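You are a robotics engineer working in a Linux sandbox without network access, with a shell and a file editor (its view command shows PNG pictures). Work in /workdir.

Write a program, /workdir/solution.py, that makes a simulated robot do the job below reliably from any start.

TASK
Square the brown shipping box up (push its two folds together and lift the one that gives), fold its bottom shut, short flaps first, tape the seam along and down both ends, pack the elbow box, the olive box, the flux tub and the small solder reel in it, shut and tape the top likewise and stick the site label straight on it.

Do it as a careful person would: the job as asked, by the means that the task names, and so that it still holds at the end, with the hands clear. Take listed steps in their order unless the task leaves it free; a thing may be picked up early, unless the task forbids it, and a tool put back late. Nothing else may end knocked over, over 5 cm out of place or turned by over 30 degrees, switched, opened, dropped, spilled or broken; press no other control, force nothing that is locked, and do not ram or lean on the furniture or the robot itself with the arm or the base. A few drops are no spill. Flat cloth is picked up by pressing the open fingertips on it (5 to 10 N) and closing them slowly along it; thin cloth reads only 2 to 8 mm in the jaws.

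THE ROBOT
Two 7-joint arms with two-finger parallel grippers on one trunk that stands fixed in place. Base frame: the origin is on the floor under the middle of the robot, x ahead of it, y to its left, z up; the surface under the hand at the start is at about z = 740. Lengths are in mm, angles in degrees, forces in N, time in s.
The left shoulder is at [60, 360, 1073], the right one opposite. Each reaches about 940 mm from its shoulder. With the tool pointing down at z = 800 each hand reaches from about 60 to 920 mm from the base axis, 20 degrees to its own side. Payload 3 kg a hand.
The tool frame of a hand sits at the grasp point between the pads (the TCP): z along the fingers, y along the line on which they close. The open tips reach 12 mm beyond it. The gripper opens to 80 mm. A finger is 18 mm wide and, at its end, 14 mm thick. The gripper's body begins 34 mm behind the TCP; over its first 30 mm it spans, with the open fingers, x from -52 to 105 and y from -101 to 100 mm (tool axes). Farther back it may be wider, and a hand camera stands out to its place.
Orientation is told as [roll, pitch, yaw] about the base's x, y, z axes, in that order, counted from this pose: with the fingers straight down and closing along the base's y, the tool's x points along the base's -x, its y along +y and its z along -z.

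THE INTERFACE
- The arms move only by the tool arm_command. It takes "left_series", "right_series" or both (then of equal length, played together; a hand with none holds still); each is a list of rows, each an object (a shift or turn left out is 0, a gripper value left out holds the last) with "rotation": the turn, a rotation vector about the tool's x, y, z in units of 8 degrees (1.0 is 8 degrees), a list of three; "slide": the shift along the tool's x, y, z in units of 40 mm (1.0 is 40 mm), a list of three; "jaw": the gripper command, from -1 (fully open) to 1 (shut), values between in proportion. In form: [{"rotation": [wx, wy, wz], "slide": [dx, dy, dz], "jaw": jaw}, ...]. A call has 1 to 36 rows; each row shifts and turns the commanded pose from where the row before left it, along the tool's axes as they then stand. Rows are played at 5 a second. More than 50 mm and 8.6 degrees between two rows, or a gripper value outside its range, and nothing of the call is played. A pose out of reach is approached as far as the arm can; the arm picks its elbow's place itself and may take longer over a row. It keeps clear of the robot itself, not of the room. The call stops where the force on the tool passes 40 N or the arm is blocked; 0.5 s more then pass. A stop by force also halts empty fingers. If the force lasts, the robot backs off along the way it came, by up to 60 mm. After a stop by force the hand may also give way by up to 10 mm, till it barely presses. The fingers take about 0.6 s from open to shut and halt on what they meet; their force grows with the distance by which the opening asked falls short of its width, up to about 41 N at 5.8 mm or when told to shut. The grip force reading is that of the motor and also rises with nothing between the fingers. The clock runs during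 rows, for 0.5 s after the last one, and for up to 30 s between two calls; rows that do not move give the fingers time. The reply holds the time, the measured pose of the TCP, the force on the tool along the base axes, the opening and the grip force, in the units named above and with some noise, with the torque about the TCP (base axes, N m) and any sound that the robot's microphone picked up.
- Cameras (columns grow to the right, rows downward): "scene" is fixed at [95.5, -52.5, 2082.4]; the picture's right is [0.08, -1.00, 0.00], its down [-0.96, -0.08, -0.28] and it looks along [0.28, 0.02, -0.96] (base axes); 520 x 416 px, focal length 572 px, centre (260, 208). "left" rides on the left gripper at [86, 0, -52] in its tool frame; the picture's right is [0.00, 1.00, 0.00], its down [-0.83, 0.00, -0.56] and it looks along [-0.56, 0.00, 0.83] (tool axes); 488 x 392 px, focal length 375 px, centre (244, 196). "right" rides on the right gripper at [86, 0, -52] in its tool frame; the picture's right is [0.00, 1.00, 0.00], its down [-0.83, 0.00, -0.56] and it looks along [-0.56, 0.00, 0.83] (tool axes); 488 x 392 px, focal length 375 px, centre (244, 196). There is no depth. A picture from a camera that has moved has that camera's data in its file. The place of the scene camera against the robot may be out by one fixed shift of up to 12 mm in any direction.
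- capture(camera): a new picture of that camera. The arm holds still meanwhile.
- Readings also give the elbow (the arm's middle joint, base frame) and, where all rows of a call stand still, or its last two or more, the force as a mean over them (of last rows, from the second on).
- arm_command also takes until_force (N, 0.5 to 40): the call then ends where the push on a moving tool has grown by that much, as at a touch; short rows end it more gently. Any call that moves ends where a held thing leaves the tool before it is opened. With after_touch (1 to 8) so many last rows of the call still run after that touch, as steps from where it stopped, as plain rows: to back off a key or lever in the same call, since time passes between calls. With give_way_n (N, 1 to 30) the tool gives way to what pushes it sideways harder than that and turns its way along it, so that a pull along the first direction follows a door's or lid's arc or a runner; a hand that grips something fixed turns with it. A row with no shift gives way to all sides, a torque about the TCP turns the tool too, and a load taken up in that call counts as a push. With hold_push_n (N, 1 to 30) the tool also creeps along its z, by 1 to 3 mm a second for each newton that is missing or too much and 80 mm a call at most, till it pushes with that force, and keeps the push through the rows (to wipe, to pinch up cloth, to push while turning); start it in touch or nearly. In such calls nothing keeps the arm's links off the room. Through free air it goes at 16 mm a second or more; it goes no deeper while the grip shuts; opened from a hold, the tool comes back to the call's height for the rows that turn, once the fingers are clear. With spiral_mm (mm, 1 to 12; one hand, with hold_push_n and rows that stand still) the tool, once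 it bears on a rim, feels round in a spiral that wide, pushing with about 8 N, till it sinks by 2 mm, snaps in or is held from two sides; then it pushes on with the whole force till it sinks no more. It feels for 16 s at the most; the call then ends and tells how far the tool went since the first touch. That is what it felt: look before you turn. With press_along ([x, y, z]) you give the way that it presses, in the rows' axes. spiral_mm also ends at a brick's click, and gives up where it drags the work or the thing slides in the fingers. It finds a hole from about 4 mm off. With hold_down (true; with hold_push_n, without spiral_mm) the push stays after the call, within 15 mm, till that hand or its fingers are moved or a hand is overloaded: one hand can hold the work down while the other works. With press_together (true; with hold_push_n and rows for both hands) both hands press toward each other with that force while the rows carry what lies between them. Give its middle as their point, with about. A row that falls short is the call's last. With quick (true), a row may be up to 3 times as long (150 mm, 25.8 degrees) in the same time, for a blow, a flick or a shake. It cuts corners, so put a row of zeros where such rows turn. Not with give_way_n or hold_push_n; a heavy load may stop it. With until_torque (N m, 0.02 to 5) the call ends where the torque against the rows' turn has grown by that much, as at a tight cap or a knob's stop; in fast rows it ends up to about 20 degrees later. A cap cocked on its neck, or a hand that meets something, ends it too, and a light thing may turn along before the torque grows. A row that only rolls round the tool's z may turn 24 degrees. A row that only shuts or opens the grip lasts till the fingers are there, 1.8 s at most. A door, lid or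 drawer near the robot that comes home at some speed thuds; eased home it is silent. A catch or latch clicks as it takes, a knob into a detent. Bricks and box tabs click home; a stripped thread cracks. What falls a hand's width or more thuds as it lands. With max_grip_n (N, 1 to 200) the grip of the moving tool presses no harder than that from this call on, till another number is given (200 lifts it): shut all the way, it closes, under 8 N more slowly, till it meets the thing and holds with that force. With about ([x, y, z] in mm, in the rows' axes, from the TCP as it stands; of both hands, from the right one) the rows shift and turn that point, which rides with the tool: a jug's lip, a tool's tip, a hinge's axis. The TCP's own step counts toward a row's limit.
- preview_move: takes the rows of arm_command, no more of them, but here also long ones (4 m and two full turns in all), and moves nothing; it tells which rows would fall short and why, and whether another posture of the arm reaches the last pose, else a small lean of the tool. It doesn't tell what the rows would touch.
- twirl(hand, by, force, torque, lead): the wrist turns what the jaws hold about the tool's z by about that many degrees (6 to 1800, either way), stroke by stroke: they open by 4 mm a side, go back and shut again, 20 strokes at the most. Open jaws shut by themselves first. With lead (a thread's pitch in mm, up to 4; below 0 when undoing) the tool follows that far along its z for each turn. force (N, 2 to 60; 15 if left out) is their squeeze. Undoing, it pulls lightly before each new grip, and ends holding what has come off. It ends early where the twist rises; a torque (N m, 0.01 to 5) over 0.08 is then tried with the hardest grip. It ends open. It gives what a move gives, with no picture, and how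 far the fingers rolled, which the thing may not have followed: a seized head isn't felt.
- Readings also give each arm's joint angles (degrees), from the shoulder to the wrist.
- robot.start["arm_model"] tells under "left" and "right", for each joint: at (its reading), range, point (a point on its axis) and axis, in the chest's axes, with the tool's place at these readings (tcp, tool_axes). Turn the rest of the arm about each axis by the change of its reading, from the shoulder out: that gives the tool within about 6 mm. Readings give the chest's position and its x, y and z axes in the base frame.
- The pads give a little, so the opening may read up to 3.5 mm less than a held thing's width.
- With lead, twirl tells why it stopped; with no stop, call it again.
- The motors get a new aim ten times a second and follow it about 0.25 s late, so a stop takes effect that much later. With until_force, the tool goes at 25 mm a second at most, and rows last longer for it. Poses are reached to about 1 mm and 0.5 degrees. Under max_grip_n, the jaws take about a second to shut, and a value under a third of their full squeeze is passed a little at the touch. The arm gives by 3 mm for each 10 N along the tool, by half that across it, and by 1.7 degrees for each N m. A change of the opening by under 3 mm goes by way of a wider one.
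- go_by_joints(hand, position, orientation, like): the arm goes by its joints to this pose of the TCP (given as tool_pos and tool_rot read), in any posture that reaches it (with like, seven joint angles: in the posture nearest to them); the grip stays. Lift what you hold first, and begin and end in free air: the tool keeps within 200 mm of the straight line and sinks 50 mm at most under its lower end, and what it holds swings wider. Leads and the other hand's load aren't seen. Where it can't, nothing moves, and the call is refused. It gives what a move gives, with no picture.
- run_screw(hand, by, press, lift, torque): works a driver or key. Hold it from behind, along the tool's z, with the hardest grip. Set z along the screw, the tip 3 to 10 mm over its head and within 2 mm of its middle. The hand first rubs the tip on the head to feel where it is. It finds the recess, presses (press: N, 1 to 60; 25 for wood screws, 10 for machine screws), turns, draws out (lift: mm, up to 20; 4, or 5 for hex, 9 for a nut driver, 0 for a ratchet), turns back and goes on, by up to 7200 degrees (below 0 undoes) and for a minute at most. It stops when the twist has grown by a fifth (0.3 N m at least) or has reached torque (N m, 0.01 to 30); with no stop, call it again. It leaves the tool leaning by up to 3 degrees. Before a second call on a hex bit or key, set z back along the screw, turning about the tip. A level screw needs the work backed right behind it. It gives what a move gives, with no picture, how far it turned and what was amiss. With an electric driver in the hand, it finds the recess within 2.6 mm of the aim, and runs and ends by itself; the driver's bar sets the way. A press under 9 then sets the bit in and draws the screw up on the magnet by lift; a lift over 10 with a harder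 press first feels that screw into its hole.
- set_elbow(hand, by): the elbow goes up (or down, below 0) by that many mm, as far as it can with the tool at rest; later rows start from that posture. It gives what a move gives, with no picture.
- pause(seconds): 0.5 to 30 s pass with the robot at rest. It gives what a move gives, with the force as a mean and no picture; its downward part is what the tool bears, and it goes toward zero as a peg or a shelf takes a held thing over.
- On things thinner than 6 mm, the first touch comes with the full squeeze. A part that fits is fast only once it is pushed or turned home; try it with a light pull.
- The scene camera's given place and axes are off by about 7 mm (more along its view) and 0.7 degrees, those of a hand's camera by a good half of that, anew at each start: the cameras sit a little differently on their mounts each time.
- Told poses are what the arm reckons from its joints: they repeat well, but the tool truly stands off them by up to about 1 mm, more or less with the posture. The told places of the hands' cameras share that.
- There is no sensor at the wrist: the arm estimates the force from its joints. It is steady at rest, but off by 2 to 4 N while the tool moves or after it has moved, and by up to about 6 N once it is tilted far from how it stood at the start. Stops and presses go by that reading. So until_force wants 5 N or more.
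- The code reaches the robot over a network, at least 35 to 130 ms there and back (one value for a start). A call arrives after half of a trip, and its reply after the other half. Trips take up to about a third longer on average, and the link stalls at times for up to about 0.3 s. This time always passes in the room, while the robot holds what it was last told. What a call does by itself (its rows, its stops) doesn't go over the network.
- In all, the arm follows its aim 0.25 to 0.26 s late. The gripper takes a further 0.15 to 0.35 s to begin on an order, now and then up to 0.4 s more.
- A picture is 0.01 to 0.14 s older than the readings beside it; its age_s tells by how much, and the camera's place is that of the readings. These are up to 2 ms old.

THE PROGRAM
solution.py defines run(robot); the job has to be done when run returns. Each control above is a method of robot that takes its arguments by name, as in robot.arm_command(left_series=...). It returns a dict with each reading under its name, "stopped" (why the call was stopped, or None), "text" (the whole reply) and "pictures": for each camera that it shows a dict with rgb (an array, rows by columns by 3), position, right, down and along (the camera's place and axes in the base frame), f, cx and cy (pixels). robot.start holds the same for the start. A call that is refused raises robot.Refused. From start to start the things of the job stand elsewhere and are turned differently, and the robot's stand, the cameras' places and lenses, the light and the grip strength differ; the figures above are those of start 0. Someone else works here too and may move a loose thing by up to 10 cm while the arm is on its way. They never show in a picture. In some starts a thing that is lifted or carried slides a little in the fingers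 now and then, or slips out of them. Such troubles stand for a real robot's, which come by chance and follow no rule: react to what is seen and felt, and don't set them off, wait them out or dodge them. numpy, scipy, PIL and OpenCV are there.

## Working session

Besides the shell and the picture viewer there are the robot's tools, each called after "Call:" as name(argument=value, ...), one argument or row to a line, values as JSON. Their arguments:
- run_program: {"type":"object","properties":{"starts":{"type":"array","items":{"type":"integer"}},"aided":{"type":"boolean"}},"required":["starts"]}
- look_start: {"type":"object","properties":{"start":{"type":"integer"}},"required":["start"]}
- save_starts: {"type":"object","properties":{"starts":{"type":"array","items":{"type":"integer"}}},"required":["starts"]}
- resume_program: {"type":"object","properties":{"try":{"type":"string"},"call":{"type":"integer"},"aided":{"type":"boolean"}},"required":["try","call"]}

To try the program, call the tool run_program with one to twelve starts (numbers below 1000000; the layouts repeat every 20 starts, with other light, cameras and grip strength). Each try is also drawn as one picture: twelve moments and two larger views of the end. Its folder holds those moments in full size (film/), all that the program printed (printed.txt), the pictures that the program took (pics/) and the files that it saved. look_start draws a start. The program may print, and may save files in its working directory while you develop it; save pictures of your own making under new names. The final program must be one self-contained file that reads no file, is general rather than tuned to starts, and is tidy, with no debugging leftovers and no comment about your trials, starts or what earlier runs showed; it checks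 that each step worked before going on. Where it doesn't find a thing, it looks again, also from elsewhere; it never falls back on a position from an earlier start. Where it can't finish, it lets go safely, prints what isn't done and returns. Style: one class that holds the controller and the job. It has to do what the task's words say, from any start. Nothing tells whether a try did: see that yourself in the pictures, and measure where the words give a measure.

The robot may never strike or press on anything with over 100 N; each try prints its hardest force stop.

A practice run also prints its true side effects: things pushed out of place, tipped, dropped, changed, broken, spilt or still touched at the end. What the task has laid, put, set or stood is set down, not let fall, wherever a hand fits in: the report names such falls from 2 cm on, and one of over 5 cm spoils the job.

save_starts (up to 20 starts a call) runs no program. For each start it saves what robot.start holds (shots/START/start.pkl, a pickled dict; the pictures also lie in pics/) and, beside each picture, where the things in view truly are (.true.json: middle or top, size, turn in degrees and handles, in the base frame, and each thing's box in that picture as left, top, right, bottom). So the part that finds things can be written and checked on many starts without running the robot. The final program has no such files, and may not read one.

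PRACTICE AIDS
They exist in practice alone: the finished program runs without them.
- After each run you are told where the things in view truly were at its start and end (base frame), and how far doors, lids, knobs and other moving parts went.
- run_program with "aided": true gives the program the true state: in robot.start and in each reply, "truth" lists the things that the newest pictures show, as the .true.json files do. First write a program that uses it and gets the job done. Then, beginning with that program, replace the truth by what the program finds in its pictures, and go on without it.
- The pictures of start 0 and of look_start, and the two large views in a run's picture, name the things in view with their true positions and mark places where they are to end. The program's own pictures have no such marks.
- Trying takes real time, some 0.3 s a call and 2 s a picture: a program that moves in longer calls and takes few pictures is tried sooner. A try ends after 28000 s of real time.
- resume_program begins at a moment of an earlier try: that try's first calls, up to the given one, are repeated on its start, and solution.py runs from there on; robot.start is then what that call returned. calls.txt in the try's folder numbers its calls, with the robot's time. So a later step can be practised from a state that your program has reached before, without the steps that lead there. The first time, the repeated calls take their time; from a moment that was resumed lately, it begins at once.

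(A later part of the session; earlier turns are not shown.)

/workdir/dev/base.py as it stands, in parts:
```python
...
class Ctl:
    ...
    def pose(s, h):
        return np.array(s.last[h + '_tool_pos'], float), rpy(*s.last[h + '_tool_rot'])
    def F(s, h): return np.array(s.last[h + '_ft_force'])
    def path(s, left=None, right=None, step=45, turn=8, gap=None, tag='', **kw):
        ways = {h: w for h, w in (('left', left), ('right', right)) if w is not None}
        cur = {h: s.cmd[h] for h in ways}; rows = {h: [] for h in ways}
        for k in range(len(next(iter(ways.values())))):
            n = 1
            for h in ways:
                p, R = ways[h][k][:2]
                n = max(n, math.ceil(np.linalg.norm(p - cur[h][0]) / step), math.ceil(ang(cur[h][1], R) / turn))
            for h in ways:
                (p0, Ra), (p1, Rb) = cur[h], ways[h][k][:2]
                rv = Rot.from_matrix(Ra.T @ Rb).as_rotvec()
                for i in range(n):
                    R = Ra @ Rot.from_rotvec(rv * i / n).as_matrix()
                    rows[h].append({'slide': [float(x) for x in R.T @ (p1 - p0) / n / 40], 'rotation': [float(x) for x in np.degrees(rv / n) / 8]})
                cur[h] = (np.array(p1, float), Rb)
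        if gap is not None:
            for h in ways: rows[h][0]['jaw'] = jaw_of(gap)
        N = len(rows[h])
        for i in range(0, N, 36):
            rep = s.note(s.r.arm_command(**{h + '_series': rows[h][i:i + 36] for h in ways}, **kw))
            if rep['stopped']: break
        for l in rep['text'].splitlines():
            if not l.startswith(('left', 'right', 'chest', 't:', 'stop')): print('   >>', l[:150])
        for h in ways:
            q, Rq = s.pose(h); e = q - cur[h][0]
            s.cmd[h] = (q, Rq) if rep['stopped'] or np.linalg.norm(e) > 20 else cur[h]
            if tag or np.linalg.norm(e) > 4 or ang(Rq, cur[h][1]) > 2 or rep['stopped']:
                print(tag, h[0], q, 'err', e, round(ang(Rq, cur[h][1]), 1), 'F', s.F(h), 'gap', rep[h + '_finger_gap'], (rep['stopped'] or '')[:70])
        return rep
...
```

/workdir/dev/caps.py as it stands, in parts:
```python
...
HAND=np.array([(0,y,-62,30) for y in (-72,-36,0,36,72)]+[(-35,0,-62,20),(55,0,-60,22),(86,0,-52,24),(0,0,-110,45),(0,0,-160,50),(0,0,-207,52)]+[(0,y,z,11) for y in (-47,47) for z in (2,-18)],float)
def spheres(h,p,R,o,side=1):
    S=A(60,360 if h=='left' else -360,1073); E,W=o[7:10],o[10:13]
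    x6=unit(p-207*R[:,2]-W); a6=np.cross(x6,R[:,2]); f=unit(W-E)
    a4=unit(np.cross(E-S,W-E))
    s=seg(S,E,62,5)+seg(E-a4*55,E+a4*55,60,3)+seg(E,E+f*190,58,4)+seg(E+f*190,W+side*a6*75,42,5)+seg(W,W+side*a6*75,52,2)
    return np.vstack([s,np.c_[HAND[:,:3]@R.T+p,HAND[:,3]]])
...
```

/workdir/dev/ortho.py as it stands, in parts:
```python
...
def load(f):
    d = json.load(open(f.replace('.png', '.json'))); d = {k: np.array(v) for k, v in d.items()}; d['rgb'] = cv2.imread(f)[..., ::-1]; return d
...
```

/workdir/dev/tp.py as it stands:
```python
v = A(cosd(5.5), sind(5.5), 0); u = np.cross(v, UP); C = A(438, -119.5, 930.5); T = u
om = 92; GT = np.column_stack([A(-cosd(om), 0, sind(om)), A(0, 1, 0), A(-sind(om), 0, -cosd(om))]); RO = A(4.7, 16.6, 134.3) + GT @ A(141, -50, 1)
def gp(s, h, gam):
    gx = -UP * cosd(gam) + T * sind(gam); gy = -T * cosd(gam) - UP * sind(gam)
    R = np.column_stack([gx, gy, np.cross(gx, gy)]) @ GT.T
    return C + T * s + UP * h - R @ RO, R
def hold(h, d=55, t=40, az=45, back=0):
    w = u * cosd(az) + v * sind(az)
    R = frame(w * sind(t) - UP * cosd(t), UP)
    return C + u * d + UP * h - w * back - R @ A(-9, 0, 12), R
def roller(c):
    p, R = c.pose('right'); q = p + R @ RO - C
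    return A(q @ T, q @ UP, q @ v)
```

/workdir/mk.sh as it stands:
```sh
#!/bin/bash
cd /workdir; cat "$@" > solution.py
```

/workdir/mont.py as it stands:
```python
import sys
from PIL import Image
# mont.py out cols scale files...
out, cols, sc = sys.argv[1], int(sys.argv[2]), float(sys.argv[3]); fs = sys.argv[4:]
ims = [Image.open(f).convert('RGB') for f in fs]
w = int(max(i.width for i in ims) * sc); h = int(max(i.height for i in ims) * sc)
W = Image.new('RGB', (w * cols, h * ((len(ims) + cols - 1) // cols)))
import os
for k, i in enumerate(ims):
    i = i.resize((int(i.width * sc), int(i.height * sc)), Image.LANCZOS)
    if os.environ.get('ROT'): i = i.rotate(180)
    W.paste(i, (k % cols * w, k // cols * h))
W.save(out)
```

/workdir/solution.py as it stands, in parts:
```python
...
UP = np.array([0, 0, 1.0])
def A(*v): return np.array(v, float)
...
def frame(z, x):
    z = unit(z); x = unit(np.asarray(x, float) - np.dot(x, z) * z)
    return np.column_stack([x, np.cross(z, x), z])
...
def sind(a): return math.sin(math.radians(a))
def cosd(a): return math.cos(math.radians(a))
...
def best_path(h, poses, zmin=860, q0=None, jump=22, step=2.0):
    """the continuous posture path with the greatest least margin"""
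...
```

Call:
resume_program(
  try="022_start9",
  call=235,
  aided=true,
)

```text
start 9: the program ran to its end; ended at 316 s after 29 calls; force stops 0; side effects: order gun is still touched; picture: runs/030_start9/film.png
truly, at the start (base frame, mm): brown shipping box middle [445.0, -85.0, 742.0], turned -90.0 degrees; elbow box middle [450.0, 225.0, 764.0], turned -90.0 degrees; brown shipping box inside top [400.0, -85.0, 828.0], turned -90.0 degrees; olive box middle [360.0, 128.0, 760.0], turned -90.0 degrees; flux tub middle [450.0, 125.0, 764.0], turned -90.0 degrees; small solder reel middle [360.0, 230.0, 759.0], turned -90.0 degrees; site label middle [589.0, 140.0, 815.0], turned -90.0 degrees; brown shipping box front top flap middle [539.0, -85.0, 742.0], turned to 0.0 degrees (shut 90.0, open 0.0); brown shipping box back top flap middle [539.0, -255.0, 752.0], turned to 0.0 degrees (shut 90.0, open 0.0); brown shipping box left top flap middle [535.0, -50.0, 749.0], turned to 0.0 degrees (shut 90.0, open 0.0); shipping box leaflet middle [815.0, -170.0, 873.0], turned -90.0 degrees; brown shipping box back wall middle [445.0, -255.0, 752.0], turned to 178.0 degrees (shut 90.0, open 0.0); brown shipping box left wall middle [445.0, -50.0, 749.0], turned to 2.0 degrees (shut 90.0, open 0.0); brown shipping box front bottom flap middle [351.0, -85.0, 742.0], turned to 0.0 degrees (shut 90.0, open 0.0); brown shipping box left bottom flap middle [355.0, -50.0, 749.0], turned to 0.0 degrees (shut 90.0, open 0.0); brown shipping box back bottom flap middle [351.0, -255.0, 752.0], turned to 0.0 degrees (shut 90.0, open 0.0)
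truly, at the end (base frame, mm): brown shipping box middle [346.0, -127.0, 876.0], turned -84.0 degrees; elbow box middle [450.0, 225.0, 764.0], turned -90.0 degrees; brown shipping box inside top [432.0, -118.0, 921.0], turned -84.0 degrees; olive box middle [361.0, 128.0, 760.0], turned -90.0 degrees; flux tub middle [454.0, 128.0, 764.0], turned -100.0 degrees; small solder reel middle [360.0, 230.0, 759.0], turned -90.0 degrees; site label middle [589.0, 140.0, 815.0], turned -90.0 degrees; brown shipping box front bottom flap middle [389.0, -123.0, 929.0], turned to 87.2 degrees (shut 90.0, open 0.0); brown shipping box right bottom flap middle [441.0, -198.0, 923.0], turned to 89.6 degrees (shut 90.0, open 0.0); red tape gun middle [446.0, -218.0, 1094.0], turned 94.0 degrees; brown shipping box right wall middle [445.0, -241.0, 876.0], turned to 89.1 degrees (shut 90.0, open 0.0); brown shipping box back bottom flap middle [476.0, -116.0, 929.0], turned to 87.3 degrees (shut 90.0, open 0.0); brown shipping box left bottom flap middle [424.0, -41.0, 924.0], turned to 89.6 degrees (shut 90.0, open 0.0); brown shipping box front top flap middle [348.0, -127.0, 783.0], turned to 2.7 degrees (shut 90.0, open 0.0); brown shipping box back wall middle [519.0, -112.0, 876.0], turned to 90.9 degrees (shut 90.0, open 0.0); brown shipping box left wall middle [421.0, 2.0, 876.0], turned to 89.1 degrees (shut 90.0, open 0.0)
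truly, parts that move: brown shipping box front top flap turns from 90 (shut) to 0 (open) degrees: 0 at the start, 0 to 4.3 on the way, 2.7 at the end; brown shipping box back top flap turns from 90 (shut) to 0 (open) degrees: 0 at the start, -0.8 to 1.2 on the way, 0 at the end; brown shipping box left top flap turns from 90 (shut) to 0 (open) degrees: 0 at the start, 0 to 0 on the way, -0 at the end; brown shipping box back wall turns from 90 (shut) to 0 (open) degrees: 178 at the start, 90.6 to 178 on the way, 90.9 at the end; brown shipping box left wall turns from 90 (shut) to 0 (open) degrees: 2 at the start, 2 to 89.4 on the way, 89.1 at the end; brown shipping box front bottom flap turns from 90 (shut) to 0 (open) degrees: 0 at the start, 0 to 90.3 on the way, 87.2 at the end; brown shipping box left bottom flap turns from 90 (shut) to 0 (open) degrees: 0 at the start, 0 to 90 on the way, 89.6 at the end; brown shipping box back bottom flap turns from 90 (shut) to 0 (open) degrees: 0 at the start, 0 to 90.2 on the way, 87.3 at the end
90 ftf=4 lbf=90 lw=89 rbf=90 [433.0, -119.0, 921.0] -84.0 tilt 90
out l [ 352.2 -179.1 1014.7] err [ 0.1 -0.4 -0.7] 0.2 F [-0.5  1.  -1.5] gap 79.9 
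    left [31.3, 33.0, 51.9, 96.6, -60.0, 93.3, -44.7] [210.1, 193.1, 1310.2]
by r [ 421.6   37.8 1212.6] err [  3.1 -35.1  51.7] 8.3 F [ 0.5  0.1 -3.7] gap 21.8 
    right [18.8, -9.9, 25.0, 109.6, 9.9, 73.0, 35.9] [67.0, -320.9, 1396.9]
in l [ 441.3 -171.2 1015.8] err [-0.4 -1.1  0.4] 0.1 F [-0.4  1.  -0.4] gap 79.9 
hold l [ 442.8 -170.6  943.1] err [ 1.1 -0.5  4.7] 0.4 F [ 0.4  0.6 10.9] gap 79.5 
    left [54.7, 32.7, 11.8, 94.7, -50.2, 73.2, -53.0] [184.0, 155.1, 1294.9]
hold ro [-163.7    5.1   -0.8] [ 0.4  0.6 10.9] [ 1.2 -0.1 -4. ] 21.8 [346.0, -127.0, 876.0] -84.0 t 296.6 bbf=90 btf=-1 bw=91 fbf=90 ftf=4 lbf=90 lw=89 rbf=90 [432.0, -118.0, 921.0] -84.0 tilt 90
 r [ 420.1   50.4 1168.8] err [-0.3 -2.6  7.9] 1.5 F [ 1.  -0.1 -4.1] gap 21.8 
 r [ 422.    35.4 1168.8] err [ 0.1 -1.7  7.9] 2.6 F [-0.3  2.4 -4.7] gap 21.8 
press ro [-134.8  -38.3   -0. ] [ 2.  -2.9  6.8] [-0.3  2.4 -4.7] 21.8 [345.0, -127.0, 876.0] -84.0 t 301.5 bbf=90 bw=91 fbf=90 ftf=3 lbf=90 lw=89 rbf=90 [432.0, -119.0, 921.0] -84.0 tilt 90
 r [ 422.4   33.9 1208.8] err [ 0.5 -3.2  7.9] 1.8 F [-0.7  0.9 -3.1] gap 21.8 
up ro [-129.5    2.    -0.7] [ 1.9 -1.9  8.5] [-0.7  0.9 -3.1] 21.8 [345.0, -127.0, 876.0] -84.0 t 303.2 bbf=90 bw=91 fbf=90 ftf=3 lbf=90 lw=89 rbf=90 [431.0, -119.0, 921.0] -84.0 tilt 90
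 r [ 425.9   -9.1 1221.5] err [-0.2 -3.3  6.8] 1.0 F [ 1.7  0.8 -3.9] gap 21.8 
corner ro [-106.6   13.6   -0.9] [-0.1 -0.6  8.5] [ 1.7  0.8 -3.9] 21.8 [345.0, -127.0, 876.0] -84.0 t 306.1 bbf=90 bw=91 fbf=90 ftf=3 lbf=90 lw=89 rbf=90 [431.0, -119.0, 921.0] -84.0 tilt 90
   >> heard: rip
free ro [-105.6   14.5    0.2] [ 0.9  0.5 -0.4] [ 1.7 -0.7 -0.7] 21.8 [345.0, -127.0, 876.0] -84.0 t 308.2 bbf=87 bw=91 fbf=87 ftf=3 lbf=90 lw=89 rbf=90 [432.0, -118.0, 921.0] -84.0 tilt 90
   >> heard: rip, rip
 r [ 437.2 -123.2 1222.1] err [ 0.1 -3.2  7.2] 1.6 F [0.5 2.6 6.3] gap 21.8 
top ro [-4.5 14.3 -0.1] [-0.1  0.6  0. ] [0.5 2.6 6.3] 21.8 [345.0, -127.0, 876.0] -84.0 t 311.3 bbf=87 bw=91 fbf=87 ftf=3 lbf=90 lw=89 rbf=90 rw=89 [432.0, -118.0, 921.0] -84.0 tilt 90
   >> heard: rip, rip, rip
 r [ 452.  -285.6 1211.6] err [-0.6 -4.   3.9] 2.5 F [0.8 2.1 5.6] gap 21.8 
top ro [92.2 13.9  0.1] [-1.8  0.4 -0.7] [0.8 2.1 5.6] 21.8 [346.0, -127.0, 876.0] -84.0 t 315.4 bbf=87 bw=91 fbf=87 ftf=3 lbf=90 lw=89 rbf=90 rw=89 [432.0, -118.0, 921.0] -84.0 tilt 90
```

```bash
cd /workdir && head -8 runs/030_start9/printed.txt; cat runs/030_start9/calls.txt | tail -32 | head -12; python3 - <<'EOF'
import re
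s=open('dev/base.py').read()
s=s.replace("""        cur = {h: s.cmd[h] for h in ways}""","""        if sync:
            for h in ways: s.cmd[h] = s.pose(h)
        cur = {h: s.cmd[h] for h in ways}""").replace("gap=None, tag='', **kw):","gap=None, tag='', sync=False, pre=False, **kw):")
s=s.replace("""        N = len(rows[h])
""","""        N = len(rows[h])
        if pre:
            print('PRE', s.r.preview_move(**{h + '_series': rows[h][:36] for h in ways})['text'][:600])
""")
open('dev/base.py','w').write(s)
EOF
cat > dev/e1.py <<'EOF'
def run(robot):
    c = Ctl(robot)
    print(c.last['text'])
    r = c.path(right=[gp(180, 85, -20), gp(-170, 85, -20), gp(-160, -45, 0)], tag='by', pre=True)
    print(r['text']); print({k: v for k, v in r.items() if k not in ('text', 'truth', 'pictures')}.keys())
EOF
./mk.sh dev/base.py dev/ik.py dev/tp.py dev/e1.py
```

```text
in l [ 441.1 -170.7 1014.9] err [-0.6 -0.6 -0.5] 0.2 F [-0.4  0.6 -0.8] gap 79.9 
hold l [ 442.  -171.   943.4] err [ 0.3 -0.9  5. ] 0.4 F [ 1.2  0.7 12.3] gap 79.9 
    left [29.4, 41.7, 45.7, 93.0, -68.1, 86.6, -46.6] [252.0, 184.0, 1270.0]
hold ro [ 433.1 -144.6  120.8] [ 1.2  0.7 12.3] [ 0.9 -0.5 -3.5] 21.8 [347.0, -128.0, 876.0] -84.0 t 286.1 bbf=90 btf=-1 bw=91 fbf=90 ftf=4 lbf=90 lw=89 rbf=90 [433.0, -119.0, 921.0] -84.0 tilt 90
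out l [ 352.2 -179.1 1014.7] err [ 0.1 -0.4 -0.7] 0.2 F [-0.5  1.  -1.5] gap 79.9 
    left [31.3, 33.0, 51.9, 96.6, -60.0, 93.3, -44.7] [210.1, 193.1, 1310.2]
by r [ 421.6   37.8 1212.6] err [  3.1 -35.1  51.7] 8.3 F [ 0.5  0.1 -3.7] gap 21.8 
    right [18.8, -9.9, 25.0, 109.6, 9.9, 73.0, 35.9] [67.0, -320.9, 1396.9]
233 277.7 s pause
234 277.8 s capture
235 277.8 s capture
236 283.9 s arm_command
237 286.1 s arm_command
238 286.1 s capture
239 286.2 s capture
240 288.4 s arm_command
241 292.6 s arm_command
242 294.5 s arm_command
243 296.6 s arm_command
244 296.7 s capture
```

Call:
resume_program(
  try="030_start9",
  call=240,
  aided=true,
)

```text
start 9: the program ran to its end; ended at 293 s after 2 calls; force stops 0; side effects: order gun is still touched; picture: runs/031_start9/film.png
truly, at the start (base frame, mm): brown shipping box middle [445.0, -85.0, 742.0], turned -90.0 degrees; elbow box middle [450.0, 225.0, 764.0], turned -90.0 degrees; brown shipping box inside top [400.0, -85.0, 828.0], turned -90.0 degrees; olive box middle [360.0, 128.0, 760.0], turned -90.0 degrees; flux tub middle [450.0, 125.0, 764.0], turned -90.0 degrees; small solder reel middle [360.0, 230.0, 759.0], turned -90.0 degrees; site label middle [589.0, 140.0, 815.0], turned -90.0 degrees; brown shipping box front top flap middle [539.0, -85.0, 742.0], turned to 0.0 degrees (shut 90.0, open 0.0); brown shipping box back top flap middle [539.0, -255.0, 752.0], turned to 0.0 degrees (shut 90.0, open 0.0); brown shipping box left top flap middle [535.0, -50.0, 749.0], turned to 0.0 degrees (shut 90.0, open 0.0); shipping box leaflet middle [815.0, -170.0, 873.0], turned -90.0 degrees; brown shipping box back wall middle [445.0, -255.0, 752.0], turned to 178.0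 degrees (shut 90.0, open 0.0); brown shipping box left wall middle [445.0, -50.0, 749.0], turned to 2.0 degrees (shut 90.0, open 0.0); brown shipping box front bottom flap middle [351.0, -85.0, 742.0], turned to 0.0 degrees (shut 90.0, open 0.0); brown shipping box left bottom flap middle [355.0, -50.0, 749.0], turned to 0.0 degrees (shut 90.0, open 0.0); brown shipping box back bottom flap middle [351.0, -255.0, 752.0], turned to 0.0 degrees (shut 90.0, open 0.0)
truly, at the end (base frame, mm): brown shipping box middle [351.0, -126.0, 876.0], turned -84.0 degrees; elbow box middle [450.0, 225.0, 764.0], turned -90.0 degrees; brown shipping box inside top [437.0, -118.0, 921.0], turned -84.0 degrees; olive box middle [361.0, 128.0, 760.0], turned -90.0 degrees; flux tub middle [454.0, 128.0, 764.0], turned -100.0 degrees; small solder reel middle [360.0, 230.0, 759.0], turned -90.0 degrees; site label middle [589.0, 140.0, 815.0], turned -90.0 degrees; brown shipping box front bottom flap middle [385.0, -123.0, 953.0], turned to 52.9 degrees (shut 90.0, open 0.0); brown shipping box right bottom flap middle [445.0, -197.0, 925.0], turned to 88.0 degrees (shut 90.0, open 0.0); red tape gun middle [417.0, 73.0, 1083.0], turned 94.0 degrees; brown shipping box back bottom flap middle [490.0, -115.0, 953.0], turned to 52.7 degrees (shut 90.0, open 0.0); brown shipping box right wall middle [449.0, -240.0, 876.0], turned to 89.3 degrees (shut 90.0, open 0.0); brown shipping box left bottom flap middle [429.0, -40.0, 925.0], turned to 88.0 degrees (shut 90.0, open 0.0); brown shipping box back wall middle [524.0, -111.0, 876.0], turned to 90.7 degrees (shut 90.0, open 0.0); brown shipping box front top flap middle [352.0, -126.0, 783.0], turned to 1.3 degrees (shut 90.0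, open 0.0); brown shipping box left wall middle [426.0, 3.0, 876.0], turned to 89.3 degrees (shut 90.0, open 0.0)
truly, parts that move: brown shipping box front top flap turns from 90 (shut) to 0 (open) degrees: 0 at the start, 0 to 1.3 on the way, 1.3 at the end; brown shipping box back top flap turns from 90 (shut) to 0 (open) degrees: 0 at the start, 0 to 0 on the way, 0 at the end; brown shipping box left top flap turns from 90 (shut) to 0 (open) degrees: 0 at the start, 0 to 0 on the way, -0 at the end; brown shipping box back wall turns from 90 (shut) to 0 (open) degrees: 178 at the start, 90.6 to 178 on the way, 90.7 at the end; brown shipping box left wall turns from 90 (shut) to 0 (open) degrees: 2 at the start, 2 to 89.4 on the way, 89.3 at the end; brown shipping box front bottom flap turns from 90 (shut) to 0 (open) degrees: 0 at the start, 0 to 90.3 on the way, 52.9 at the end; brown shipping box left bottom flap turns from 90 (shut) to 0 (open) degrees: 0 at the start, 0 to 90 on the way, 88 at the end; brown shipping box back bottom flap turns from 90 (shut) to 0 (open) degrees: 0 at the start, 0 to 90.2 on the way, 52.7 at the end

left_ft_force: [-0.5, 1.0, -1.5]
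left_wrist_torque: [0.14, 0.01, 0.1]
left_finger_gap: 79.9
left_finger_force: 0.1
left_joint angles: [31.3, 33.0, 51.9, 96.6, -60.0, 93.3, -44.7]
left_elbow: [209.8, 192.9, 1310.0]
right_tool_pos: [607.2, -505.6, 1061.1]
right_tool_rot: [0.0, -0.3, 0.1]
right_ft_force: [0.3, -0.2, -4.0]
right_wrist_torque: [-0.12, -0.04, -0.26]
right_finger_gap: 21.8
right_finger_force: 43.8
right_joint angles: [2.8, 3.7, -18.1, 115.7, 1.4, 60.5, -16.0]
right_elbow: [160.0, -381.0, 1383.0]
left joints allow a turn about the tool's z of: [170.0, -170.0]
chest position: [0.3, 0.2, 1073.0]
chest axes: [[1.0, 0.0, -0.0002], [0.0, 1.0, 0.0], [0.0002, 0.0, 1.0]]
stops so far: 7, the hardest at 49 N
PRE right hand would fall short: row 18, 19 (row 18: the arm would meet the other arm; short by 25.0 mm and 3.0 degrees; no clear posture reaches the last pose from here; it does with the tool turned by [-1.0, 15.0, 0.0] degrees about the base axes)
by r [ 421.4   37.4 1212.8] err [  2.9 -35.5  51.9] 8.3 F [ 0.6 -0.3 -3.8] gap 21.8 
t: 292.8
left_tool_pos: [352.2, -178.8, 1015.2]
left_tool_rot: [0.1, 42.1, -142.4]
left_ft_force: [-0.8, 1.6, 0.2]
left_wrist_torque: [-0.02, 0.2, 0.15]
left_finger_gap: 79.9
left_finger_force: 0.1
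left_joint angles: [31.3, 33.0, 51.8, 96.6, -59.9, 93.3, -44.8]
left_elbow: [209.8, 192.9, 1310.0]
right_tool_pos: [421.4, 37.4, 1212.8]
right_tool_rot: [8.3, -1.9, 5.2]
right_ft_force: [0.6, -0.3, -3.8]
right_wrist_torque: [-0.14, -0.01, -0.11]
right_finger_gap: 21.8
right_finger_force: 43.6
right_joint angles: [18.6, -10.0, 25.2, 109.6, 9.9, 73.0, 36.0]
right_elbow: [67.0, -320.9, 1397.0]
right hand out of reach, approached as far as the arm can: row 18 (row 18: the arm would meet the other arm; short by 25.0 mm and 3.0 degrees)
right joints allow a turn about the tool's z of: [70.0, -240.0]
chest position: [0.2, 0.2, 1073.0]
chest axes: [[1.0, 0.0001, -0.0001], [-0.0001, 1.0, 0.0001], [0.0001, -0.0001, 1.0]]
stops so far: 7, the hardest at 49 N
dict_keys(['stopped', 't', 'left_tool_pos', 'left_tool_rot', 'left_ft_force', 'left_wrist_torque', 'left_finger_gap', 'left_finger_force', 'left_joint angles', 'left_elbow', 'right_tool_pos', 'right_tool_rot', 'right_ft_force', 'right_wrist_torque', 'right_finger_gap', 'right_finger_force', 'right_joint angles', 'right_elbow', 'right hand out of reach, approached as far as the arm can', "right joints allow a turn about the tool's z of", 'chest position', 'chest axes', 'stops so far'])
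```

```bash
cd /workdir && cat dev/layouts.py; python3 - <<'EOF'
import json
d=json.load(open('shots/3/pics/000_scene.true.json'))
for t in (d if isinstance(d,list) else d.get('things',d)): print(t)
EOF
```

```text
import json, numpy as np, cv2
W=np.full((4*330,5*400,3),255,np.uint8)
for i in range(20):
    th={}
    for c in ['scene','left','right']:
        for t in json.load(open(f'shots/{i}/pics/000_{c}.true.json'))['things']: th[t['name']]=t
    ox,oy=i%5*400,i//5*330
    P=lambda p:(int(ox+160-p[1]/3.2),int(oy+330-(p[0]-50)/3.2))
    def rect(c,s,yaw,col):
        a=np.radians(yaw);e=np.array([np.cos(a),np.sin(a)]);f=np.array([-e[1],e[0]]);c=np.array(c[:2])
        cv2.polylines(W,[np.array([P(c+e*s[0]/2*p+f*s[1]/2*q) for p,q in [(1,1),(1,-1),(-1,-1),(-1,1)]])],True,col,1)
    for n,t in th.items():
        if 'size' in t and 'brown' not in n: rect(t['centre'],t['size'],t['yaw'],(0,0,255) if 'gun' in n else (0,0,0))
    t=th['brown shipping box inside'];a=np.radians(t['yaw']);e=np.array([np.cos(a),np.sin(a)]);f=np.array([-e[1],e[0]])
    c=np.array(t['top'][:2])+f*45+e*85
    rect(c,(410,272),t['yaw'],(0,120,200))
    for y in (360,-360): cv2.circle(W,P((60,y)),4,(255,0,0),-1)
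    cv2.putText(W,str(i),(ox+5,oy+20),0,0.6,(0,0,0))
    cv2.line(W,P((300,500)),P((300,-700)),(200,200,200))
    print(i,c.round(),t['yaw'],end=' | ')
cv2.imwrite('v/a.png',W)
{'name': 'elbow box', 'centre': [404.0, 86.0, 764.0], 'size': [76.0, 48.0, 40.0], 'yaw': 96.0, 'tilt': 0, 'foot_top_z': [744.0, 784.0], 'box': [191, 312, 231, 354]}
{'name': 'brown shipping box inside', 'top': [401.0, -185.0, 828.0], 'size': [228.0, 158.0], 'yaw': -74.0}
{'name': 'olive box', 'centre': [484.0, 192.0, 760.0], 'size': [54.0, 40.0, 32.0], 'yaw': 96.0, 'tilt': 0, 'foot_top_z': [744.0, 776.0], 'box': [135, 325, 168, 357]}
{'name': 'flux tub', 'centre': [394.0, 186.0, 764.0], 'size': [52.0, 52.0, 40.0], 'yaw': 96.0, 'tilt': 0, 'foot_top_z': [744.0, 784.0], 'box': [167, 357, 192, 384]}
{'name': 'small solder reel', 'centre': [494.0, 91.0, 759.0], 'size': [52.0, 50.0, 30.0], 'yaw': 96.0, 'tilt': 0, 'foot_top_z': [744.0, 774.0], 'box': [171, 292, 196, 316]}
{'name': 'site label', 'centre': [663.0, 139.0, 815.0], 'size': [76.0, 114.0, 0.0], 'yaw': -66.0, 'tilt': 0, 'foot_top_z': [814.0, 816.0], 'box': [80, 236, 143, 288]}
{'name': 'label feeder', 'centre': [686.0, 149.0, 777.0], 'size': [120.0, 118.0, 75.0], 'yaw': -66.0, 'tilt': 0, 'foot_top_z': [740.0, 815.0], 'box': [65, 223, 142, 294]}
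{'name': 'order tray', 'centre': [444.0, 136.0, 746.0], 'size': [210.0, 200.0, 12.0], 'yaw': 96.0, 'tilt': 0, 'foot_top_z': [740.0, 752.0], 'box': [120, 272, 247, 404]}
{'name': 'brown shipping box back top flap', 'centre': [580.0, -311.0, 752.0], 'handles': [[614.0, -302.0, 752.0]], 'moves': 'turns', 'axis': [-0.27, 0.96, 0.0], 'pivot': [539.0, -323.0, 752.0], 'now': 0.0, 'shut_open': [90.0, 0.0], 'box': [244, 120, 320, 212]}
{'name': 'brown shipping box back wall', 'centre': [490.0, -337.0, 752.0], 'moves': 'turns', 'axis': [-0.96, -0.27, 0.0], 'pivot': [522.0, -452.0, 750.0], 'now': 178.0, 'shut_open': [90.0, 0.0], 'box': [274, 135, 357, 234]}
{'name': 'shipping box leaflet', 'centre': [870.0, -298.0, 873.0], 'size': [420.0, 193.0, 265.0], 'yaw': -103.0, 'tilt': 0, 'foot_top_z': [740.0, 1005.0], 'box': [80, 0, 278, 161]}
{'name': 'brown shipping box back bottom flap', 'centre': [399.0, -362.0, 752.0], 'handles': [[376.0, -409.0, 752.0]], 'moves': 'turns', 'axis': [0.27, -0.96, 0.0], 'pivot': [441.0, -350.0, 752.0], 'now': 0.0, 'shut_open': [90.0, 0.0], 'box': [312, 155, 386, 251]}
{'name': 'red tape gun', 'centre': [533.0, -552.0, 769.0], 'size': [307.0, 125.0, 58.0], 'yaw': -18.0, 'tilt': 0, 'foot_top_z': [740.0, 798.0], 'handles': [[439.0, -539.0, 769.0]], 'box': [340, 123, 404, 165]}
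{'name': 'brown shipping box front top flap', 'centre': [535.0, -148.0, 742.0], 'handles': [[568.0, -138.0, 742.0]], 'moves': 'turns', 'axis': [0.27, -0.96, 0.0], 'pivot': [493.0, -159.0, 742.0], 'now': 0.0, 'shut_open': [90.0, 0.0], 'box': [207, 195, 274, 272]}
{'name': 'brown shipping box left top flap', 'centre': [521.0, -115.0, 749.0], 'handles': [[555.0, -106.0, 749.0]], 'moves': 'turns', 'axis': [-0.27, 0.96, -0.03], 'pivot': [480.0, -127.0, 749.0], 'now': 0.0, 'shut_open': [90.0, 0.0], 'box': [209, 197, 274, 274]}
{'name': 'brown shipping box left wall', 'centre': [435.0, -139.0, 749.0], 'moves': 'turns', 'axis': [-0.96, -0.27, 0.0], 'pivot': [458.0, -221.0, 750.0], 'now': 2.0, 'shut_open': [90.0, 0.0], 'box': [239, 214, 309, 296]}
```

```bash
cd /workdir && python3 dev/layouts.py; python3 mont.py v/b.png 5 0.62 $(for i in $(seq 0 19); do echo shots/$i/pics/000_scene.png; done)
```

```text
0 [ 452. -221.] -73.0 | 1 [ 576. -292.] -87.0 | 2 [ 491. -126.] -98.0 | 3 [ 468. -254.] -74.0 | 4 [ 723. -236.] -66.0 | 5 [ 444. -298.] -83.0 | 6 [ 503. -232.] -87.0 | 7 [ 497. -235.] -64.0 | 8 [ 492. -200.] -80.0 | 9 [ 445. -170.] -90.0 | 10 [ 483. -163.] -72.0 | 11 [ 476. -172.] -86.0 | 12 [ 449. -181.] -102.0 | 13 [ 476. -173.] -114.0 | 14 [ 417. -120.] -92.0 | 15 [ 441. -286.] -104.0 | 16 [ 547. -259.] -63.0 | 17 [ 445. -220.] -90.0 | 18 [ 540. -117.] -75.0 | 19 [ 488. -277.] -114.0 | 
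```

View /workdir/v/a.png

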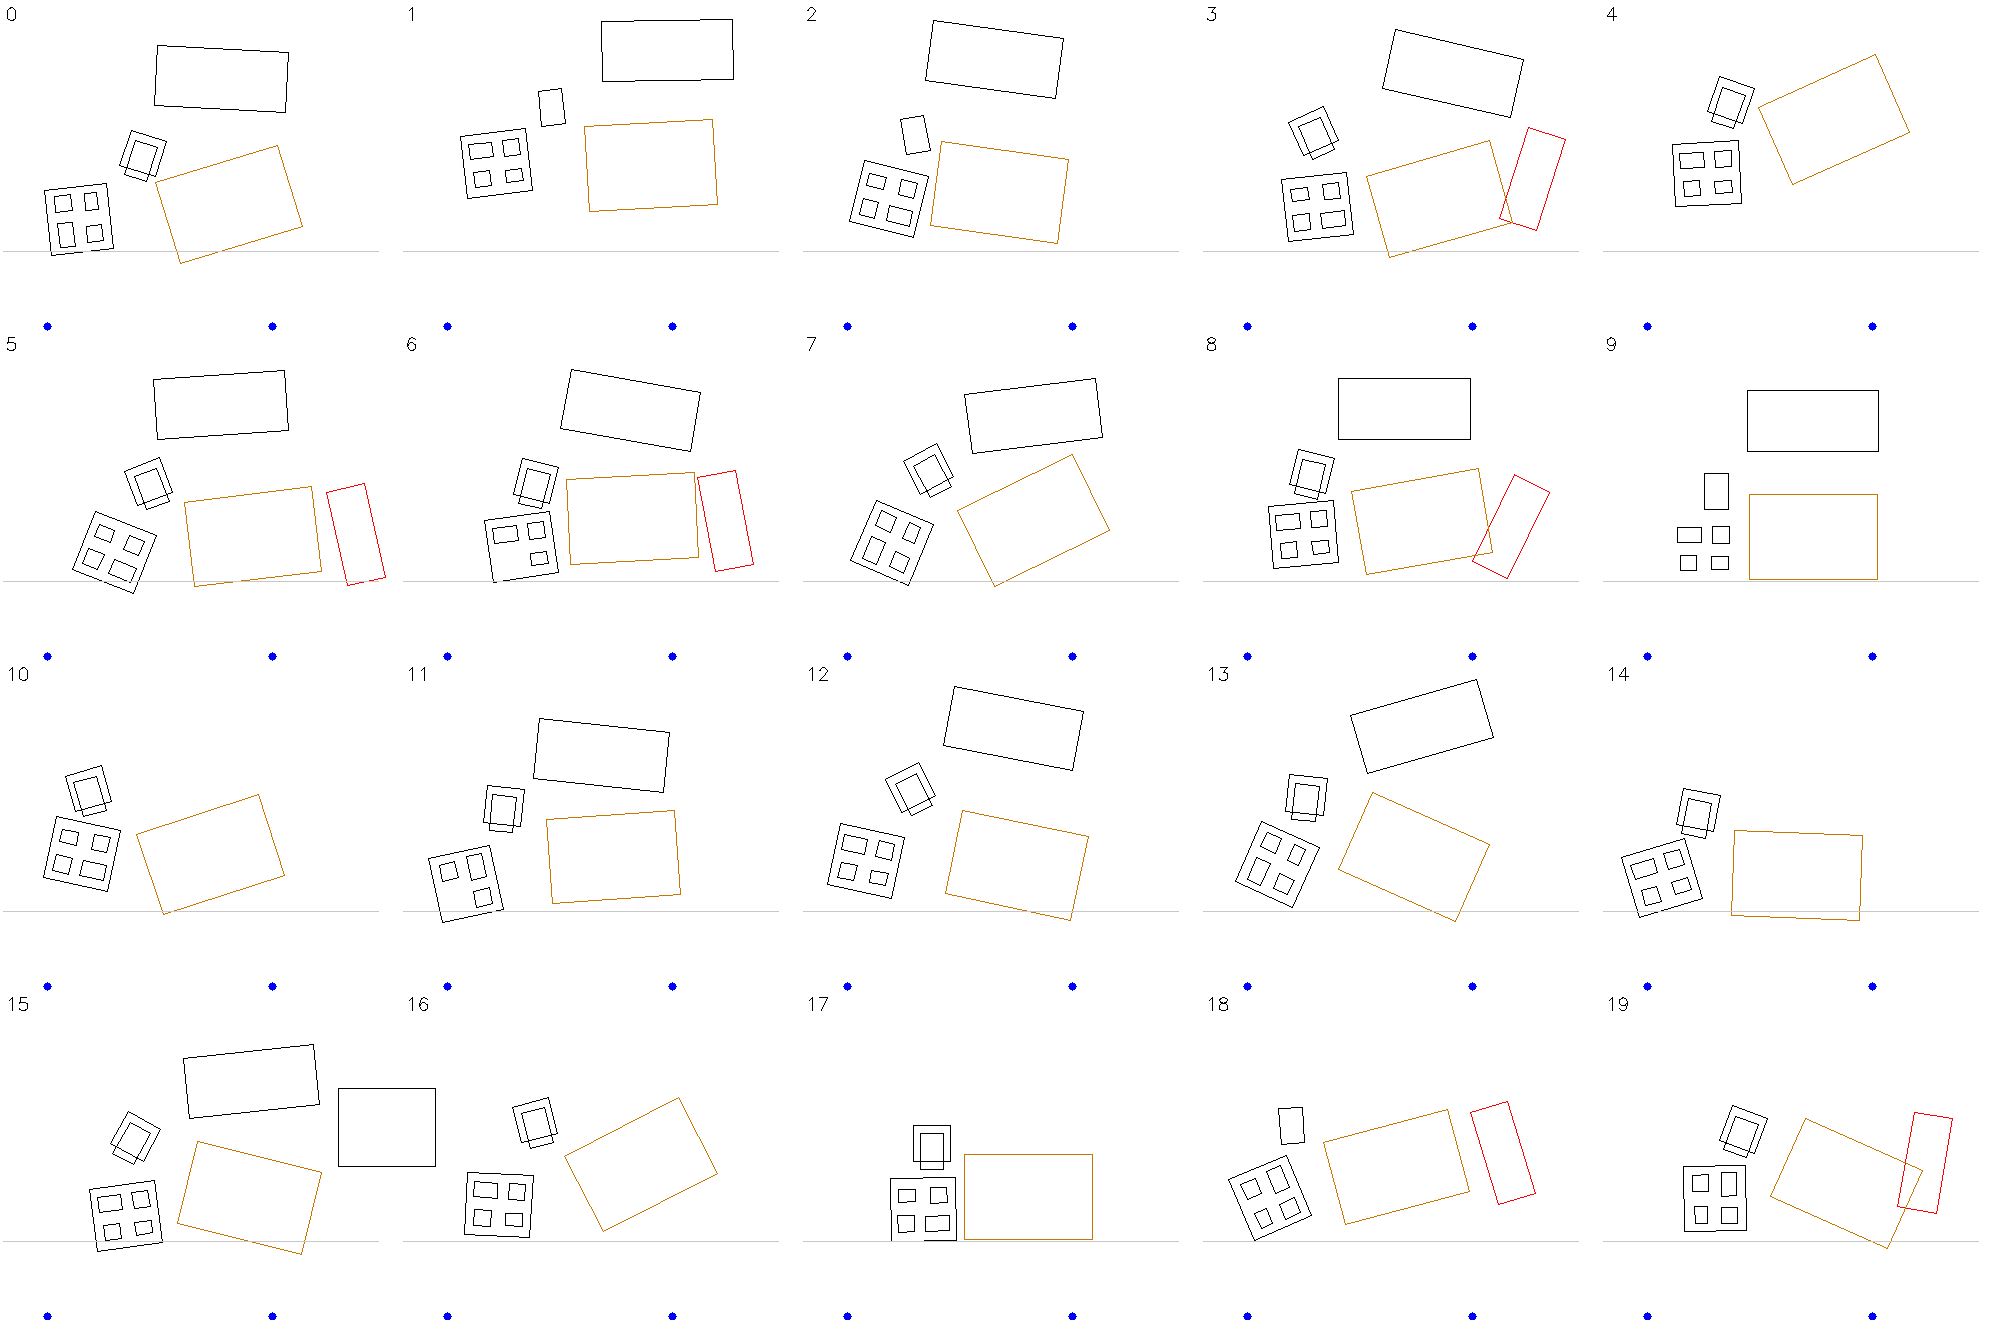

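View /workdir/v/b.png

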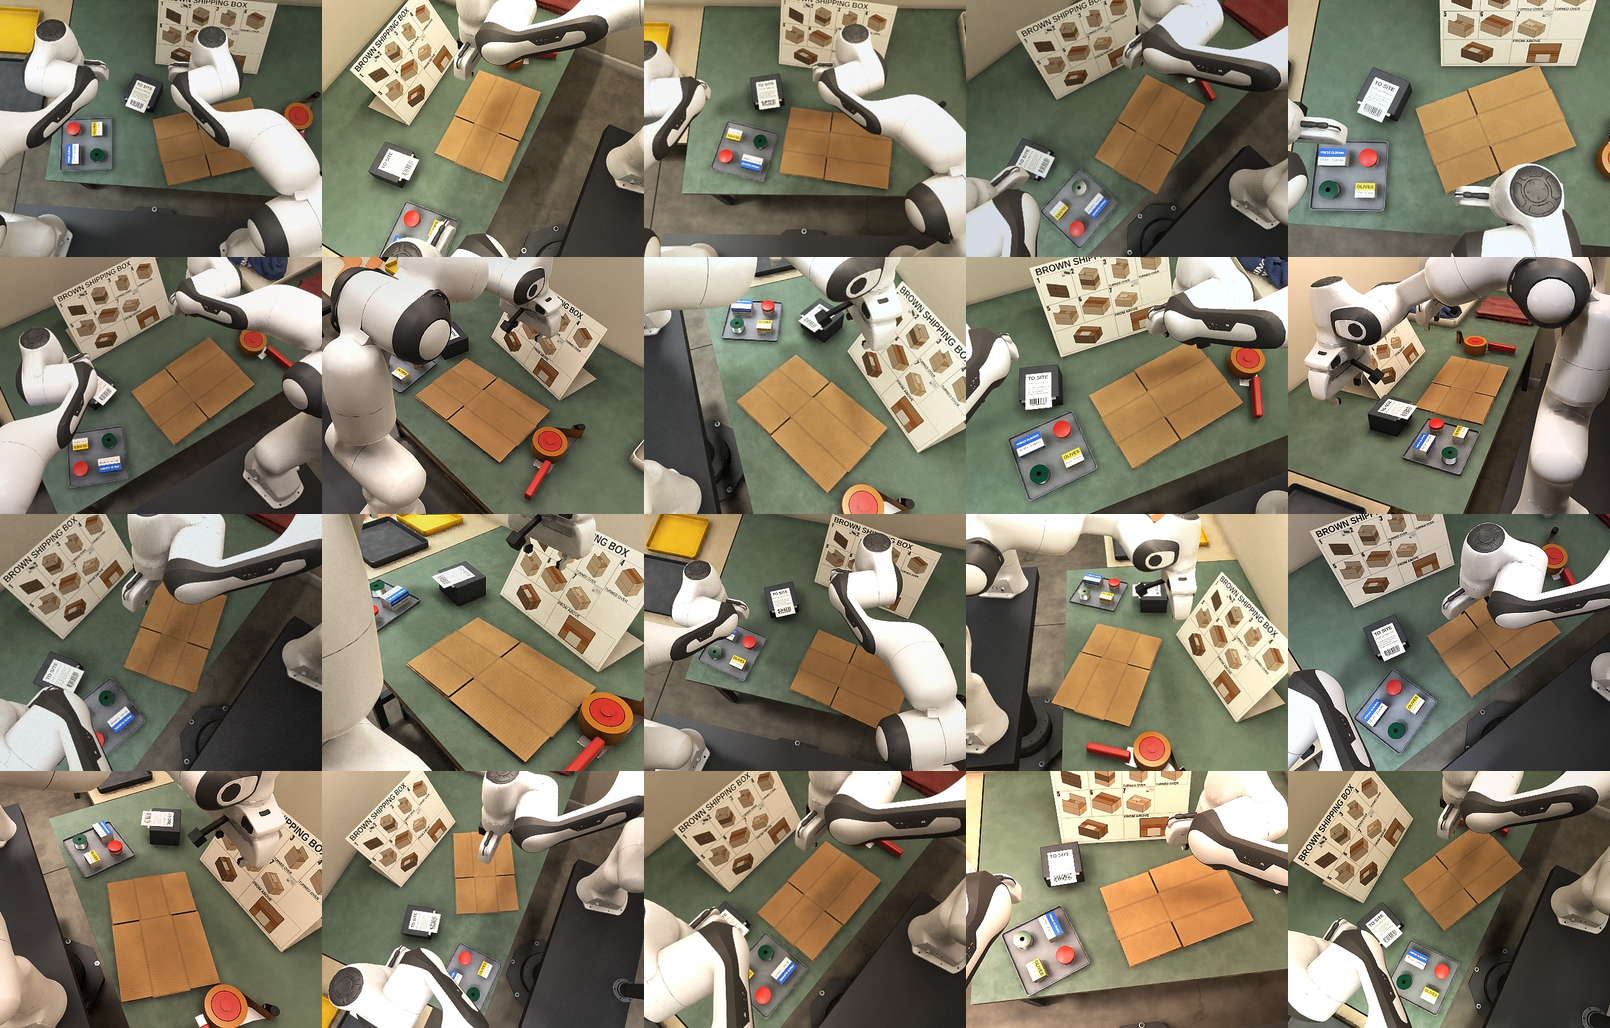

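```bash
cd /workdir && sed -n '/^def run/,$p' runs/016_start9/solution.py | head -40; grep -n "^def \|^[a-zA-Z]* *=" runs/016_start9/solution.py | tail -8; cat > dev/c3.py <<'EOF'
from caps import *
BOX=np.array([(x,y,z) for x in (-22,22) for y in (-100,100) for z in (-34,)]+[(x,y,z) for x in (-31,31) for y in (-100,100) for z in (-50,-90)]+[(-52,y,z) for y in (-17,17) for z in (-45,-80)]+[(105,y,z) for y in (-25,25) for z in (-37,-67)],float)
def clamp(h,C,beta,e,off=(0,0)):
    u=A(0,-1,0); v=A(1,0,0); sg=-1 if h=='left' else 1
    w=-v*sind(e)+UP*cosd(e); f=v*cosd(e)+UP*sind(e)
    R=frame(-sg*u*cosd(beta)-w*sind(beta),w)
    return C+sg*u*124+w*off[0]+f*off[1]-R@A(-9,0,12),R
def low(p,R,o):
    s=spheres('x',p,R,o,1)[-len(HAND):]
    return min((BOX@R.T+p)[:,2].min(),(s[8:11,2]-s[8:11,3]).min(),o[12]-70)
if __name__=='__main__':
  for C in (A(500,-160,870),):
    for beta in (15,30,45,60):
        for e0 in (-90,-65,-45,-25,0):
            out=[]
            for h in ('left','right'):
                P=[clamp(h,C+UP*30*sind(2*k),beta,e0+k) for k in range(0,91,10)]
                m,q=best_path(h,P,zmin=820)
                out+=[m]+([low(*P[0],q[0])-C[2],low(*P[-1],q[-1])-C[2]] if q is not None else [0,0])
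            print(beta,e0,np.round(out))
EOF
cd dev; python3 c3.py
```

```text
def run(robot):
    c = Ctl(robot)
    u = A(0, -1, 0); v = A(1, 0, 0)
    def hands(C, e, half, beta):
        w = -v * cosd(e) + UP * sind(e); out = []
        for sg in (1, -1):
            R = frame(sg * u * cosd(beta) - w * sind(beta), w)
            out.append((C - sg * u * half - R @ A(-9, 0, 12), R))
        return out
    def go(seq, **kw):
        H = [hands(*s) for s in seq]
        return c.path(left=[h[0] for h in H], right=[h[1] for h in H], **kw)
    def rep(tag): c.state(('scene',), tag=f'{tag} {c.F("left")} {c.F("right")}'); print(c.truth.get('box'))
    C = A(443, -119, 868)
    c.path(left=[(c.cmd['left'][0] + A(0, 30, 150), c.cmd['left'][1])], right=[(c.cmd['right'][0] + UP * 100, c.cmd['right'][1])])
    go([(C + UP * 120, 60, 160, 30), (C + UP * 60, 0, 160, 8), (C, 0, 150, 8)], gap=50, tag='pre'); rep('pre')
    print(c.last['left_joint angles'], c.last['right_joint angles'])
    go([(C, 0, 126, 8)], step=10, tag='near')
    for half in (123, 121, 120): go([(C, 0, half, 8)], step=3); c.wait(.5); rep(half)
    # clamp point is 44 above the middle of the tube
    M = C - UP * 41
    def st(e, z): 
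        return (A(M[0], M[1], z) + 41 * (UP * cosd(e) + v * sind(e)), e, 120, 8 + 12 * e / 90)
    go([st(0, 850), st(15, 875), st(30, 905), st(45, 915)], step=20, turn=6, tag='45'); rep(45)
    go([st(60, 915), st(75, 905), st(90, 890)], step=20, turn=6, tag='90'); rep(90)
    go([st(90, 876)], step=5, tag='down'); rep('down')
    p = st(90, 876)
    go([(p[0], 90, 150, 20), (p[0] + UP * 150, 90, 170, 30)], step=15); rep('free')
    c.state(('scene', 'left', 'right'))
11:def to_rpy(R):
13:def rot(axis, deg):
15:def frame(z, x):
18:def ang(Ra, Rb): return math.degrees(Rot.from_matrix(Ra.T @ Rb).magnitude())
19:def sind(a): return math.sin(math.radians(a))
20:def cosd(a): return math.cos(math.radians(a))
21:def jaw_of(gap): return float(np.clip(1 - gap / 40, -1, 1))
84:def run(robot):
15 -90 [   4. -100.  -27.   16. -100.  -27.]
15 -65 [ 26. -93. -47.  35. -93. -47.]
15 -45 [ 45. -74. -74.  33. -74. -74.]
15 -25 [ 44. -47. -93.  32. -47. -93.]
15 0 [  42.  -27. -100.   30.  -27. -100.]
30 -90 [   2. -100.  -21.   22. -100.   -9.]
30 -65 [ 18. -86. -32.  28. -86. -32.]
30 -45 [ 26. -62. -62.  24. -62. -62.]
30 -25 [ 19. -32. -86.  23. -32. -86.]
30 0 [  19.   -9. -100.   22.   -9. -100.]
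45 -90 [   6. -100.   10.   28. -100.   10.]
45 -65 [ 14. -81. -21.  24. -81. -21.]
45 -45 [ 12. -54. -54.  20. -54. -54.]
45 -25 [-109.    0.    0.   19.  -21.  -81.]
45 0 [-106.    0.    0.   18.   10. -100.]
60 -90 [   7. -100.   28.   30. -100.   28.]
60 -65 [ 12. -77. -12.  22. -77. -12.]
60 -45 [ 18. -47. -47.  17. -47. -47.]
60 -25 [  2. -12. -77.  13. -12. -77.]
60 0 [   3.   28. -100.   12.   28. -100.]
```

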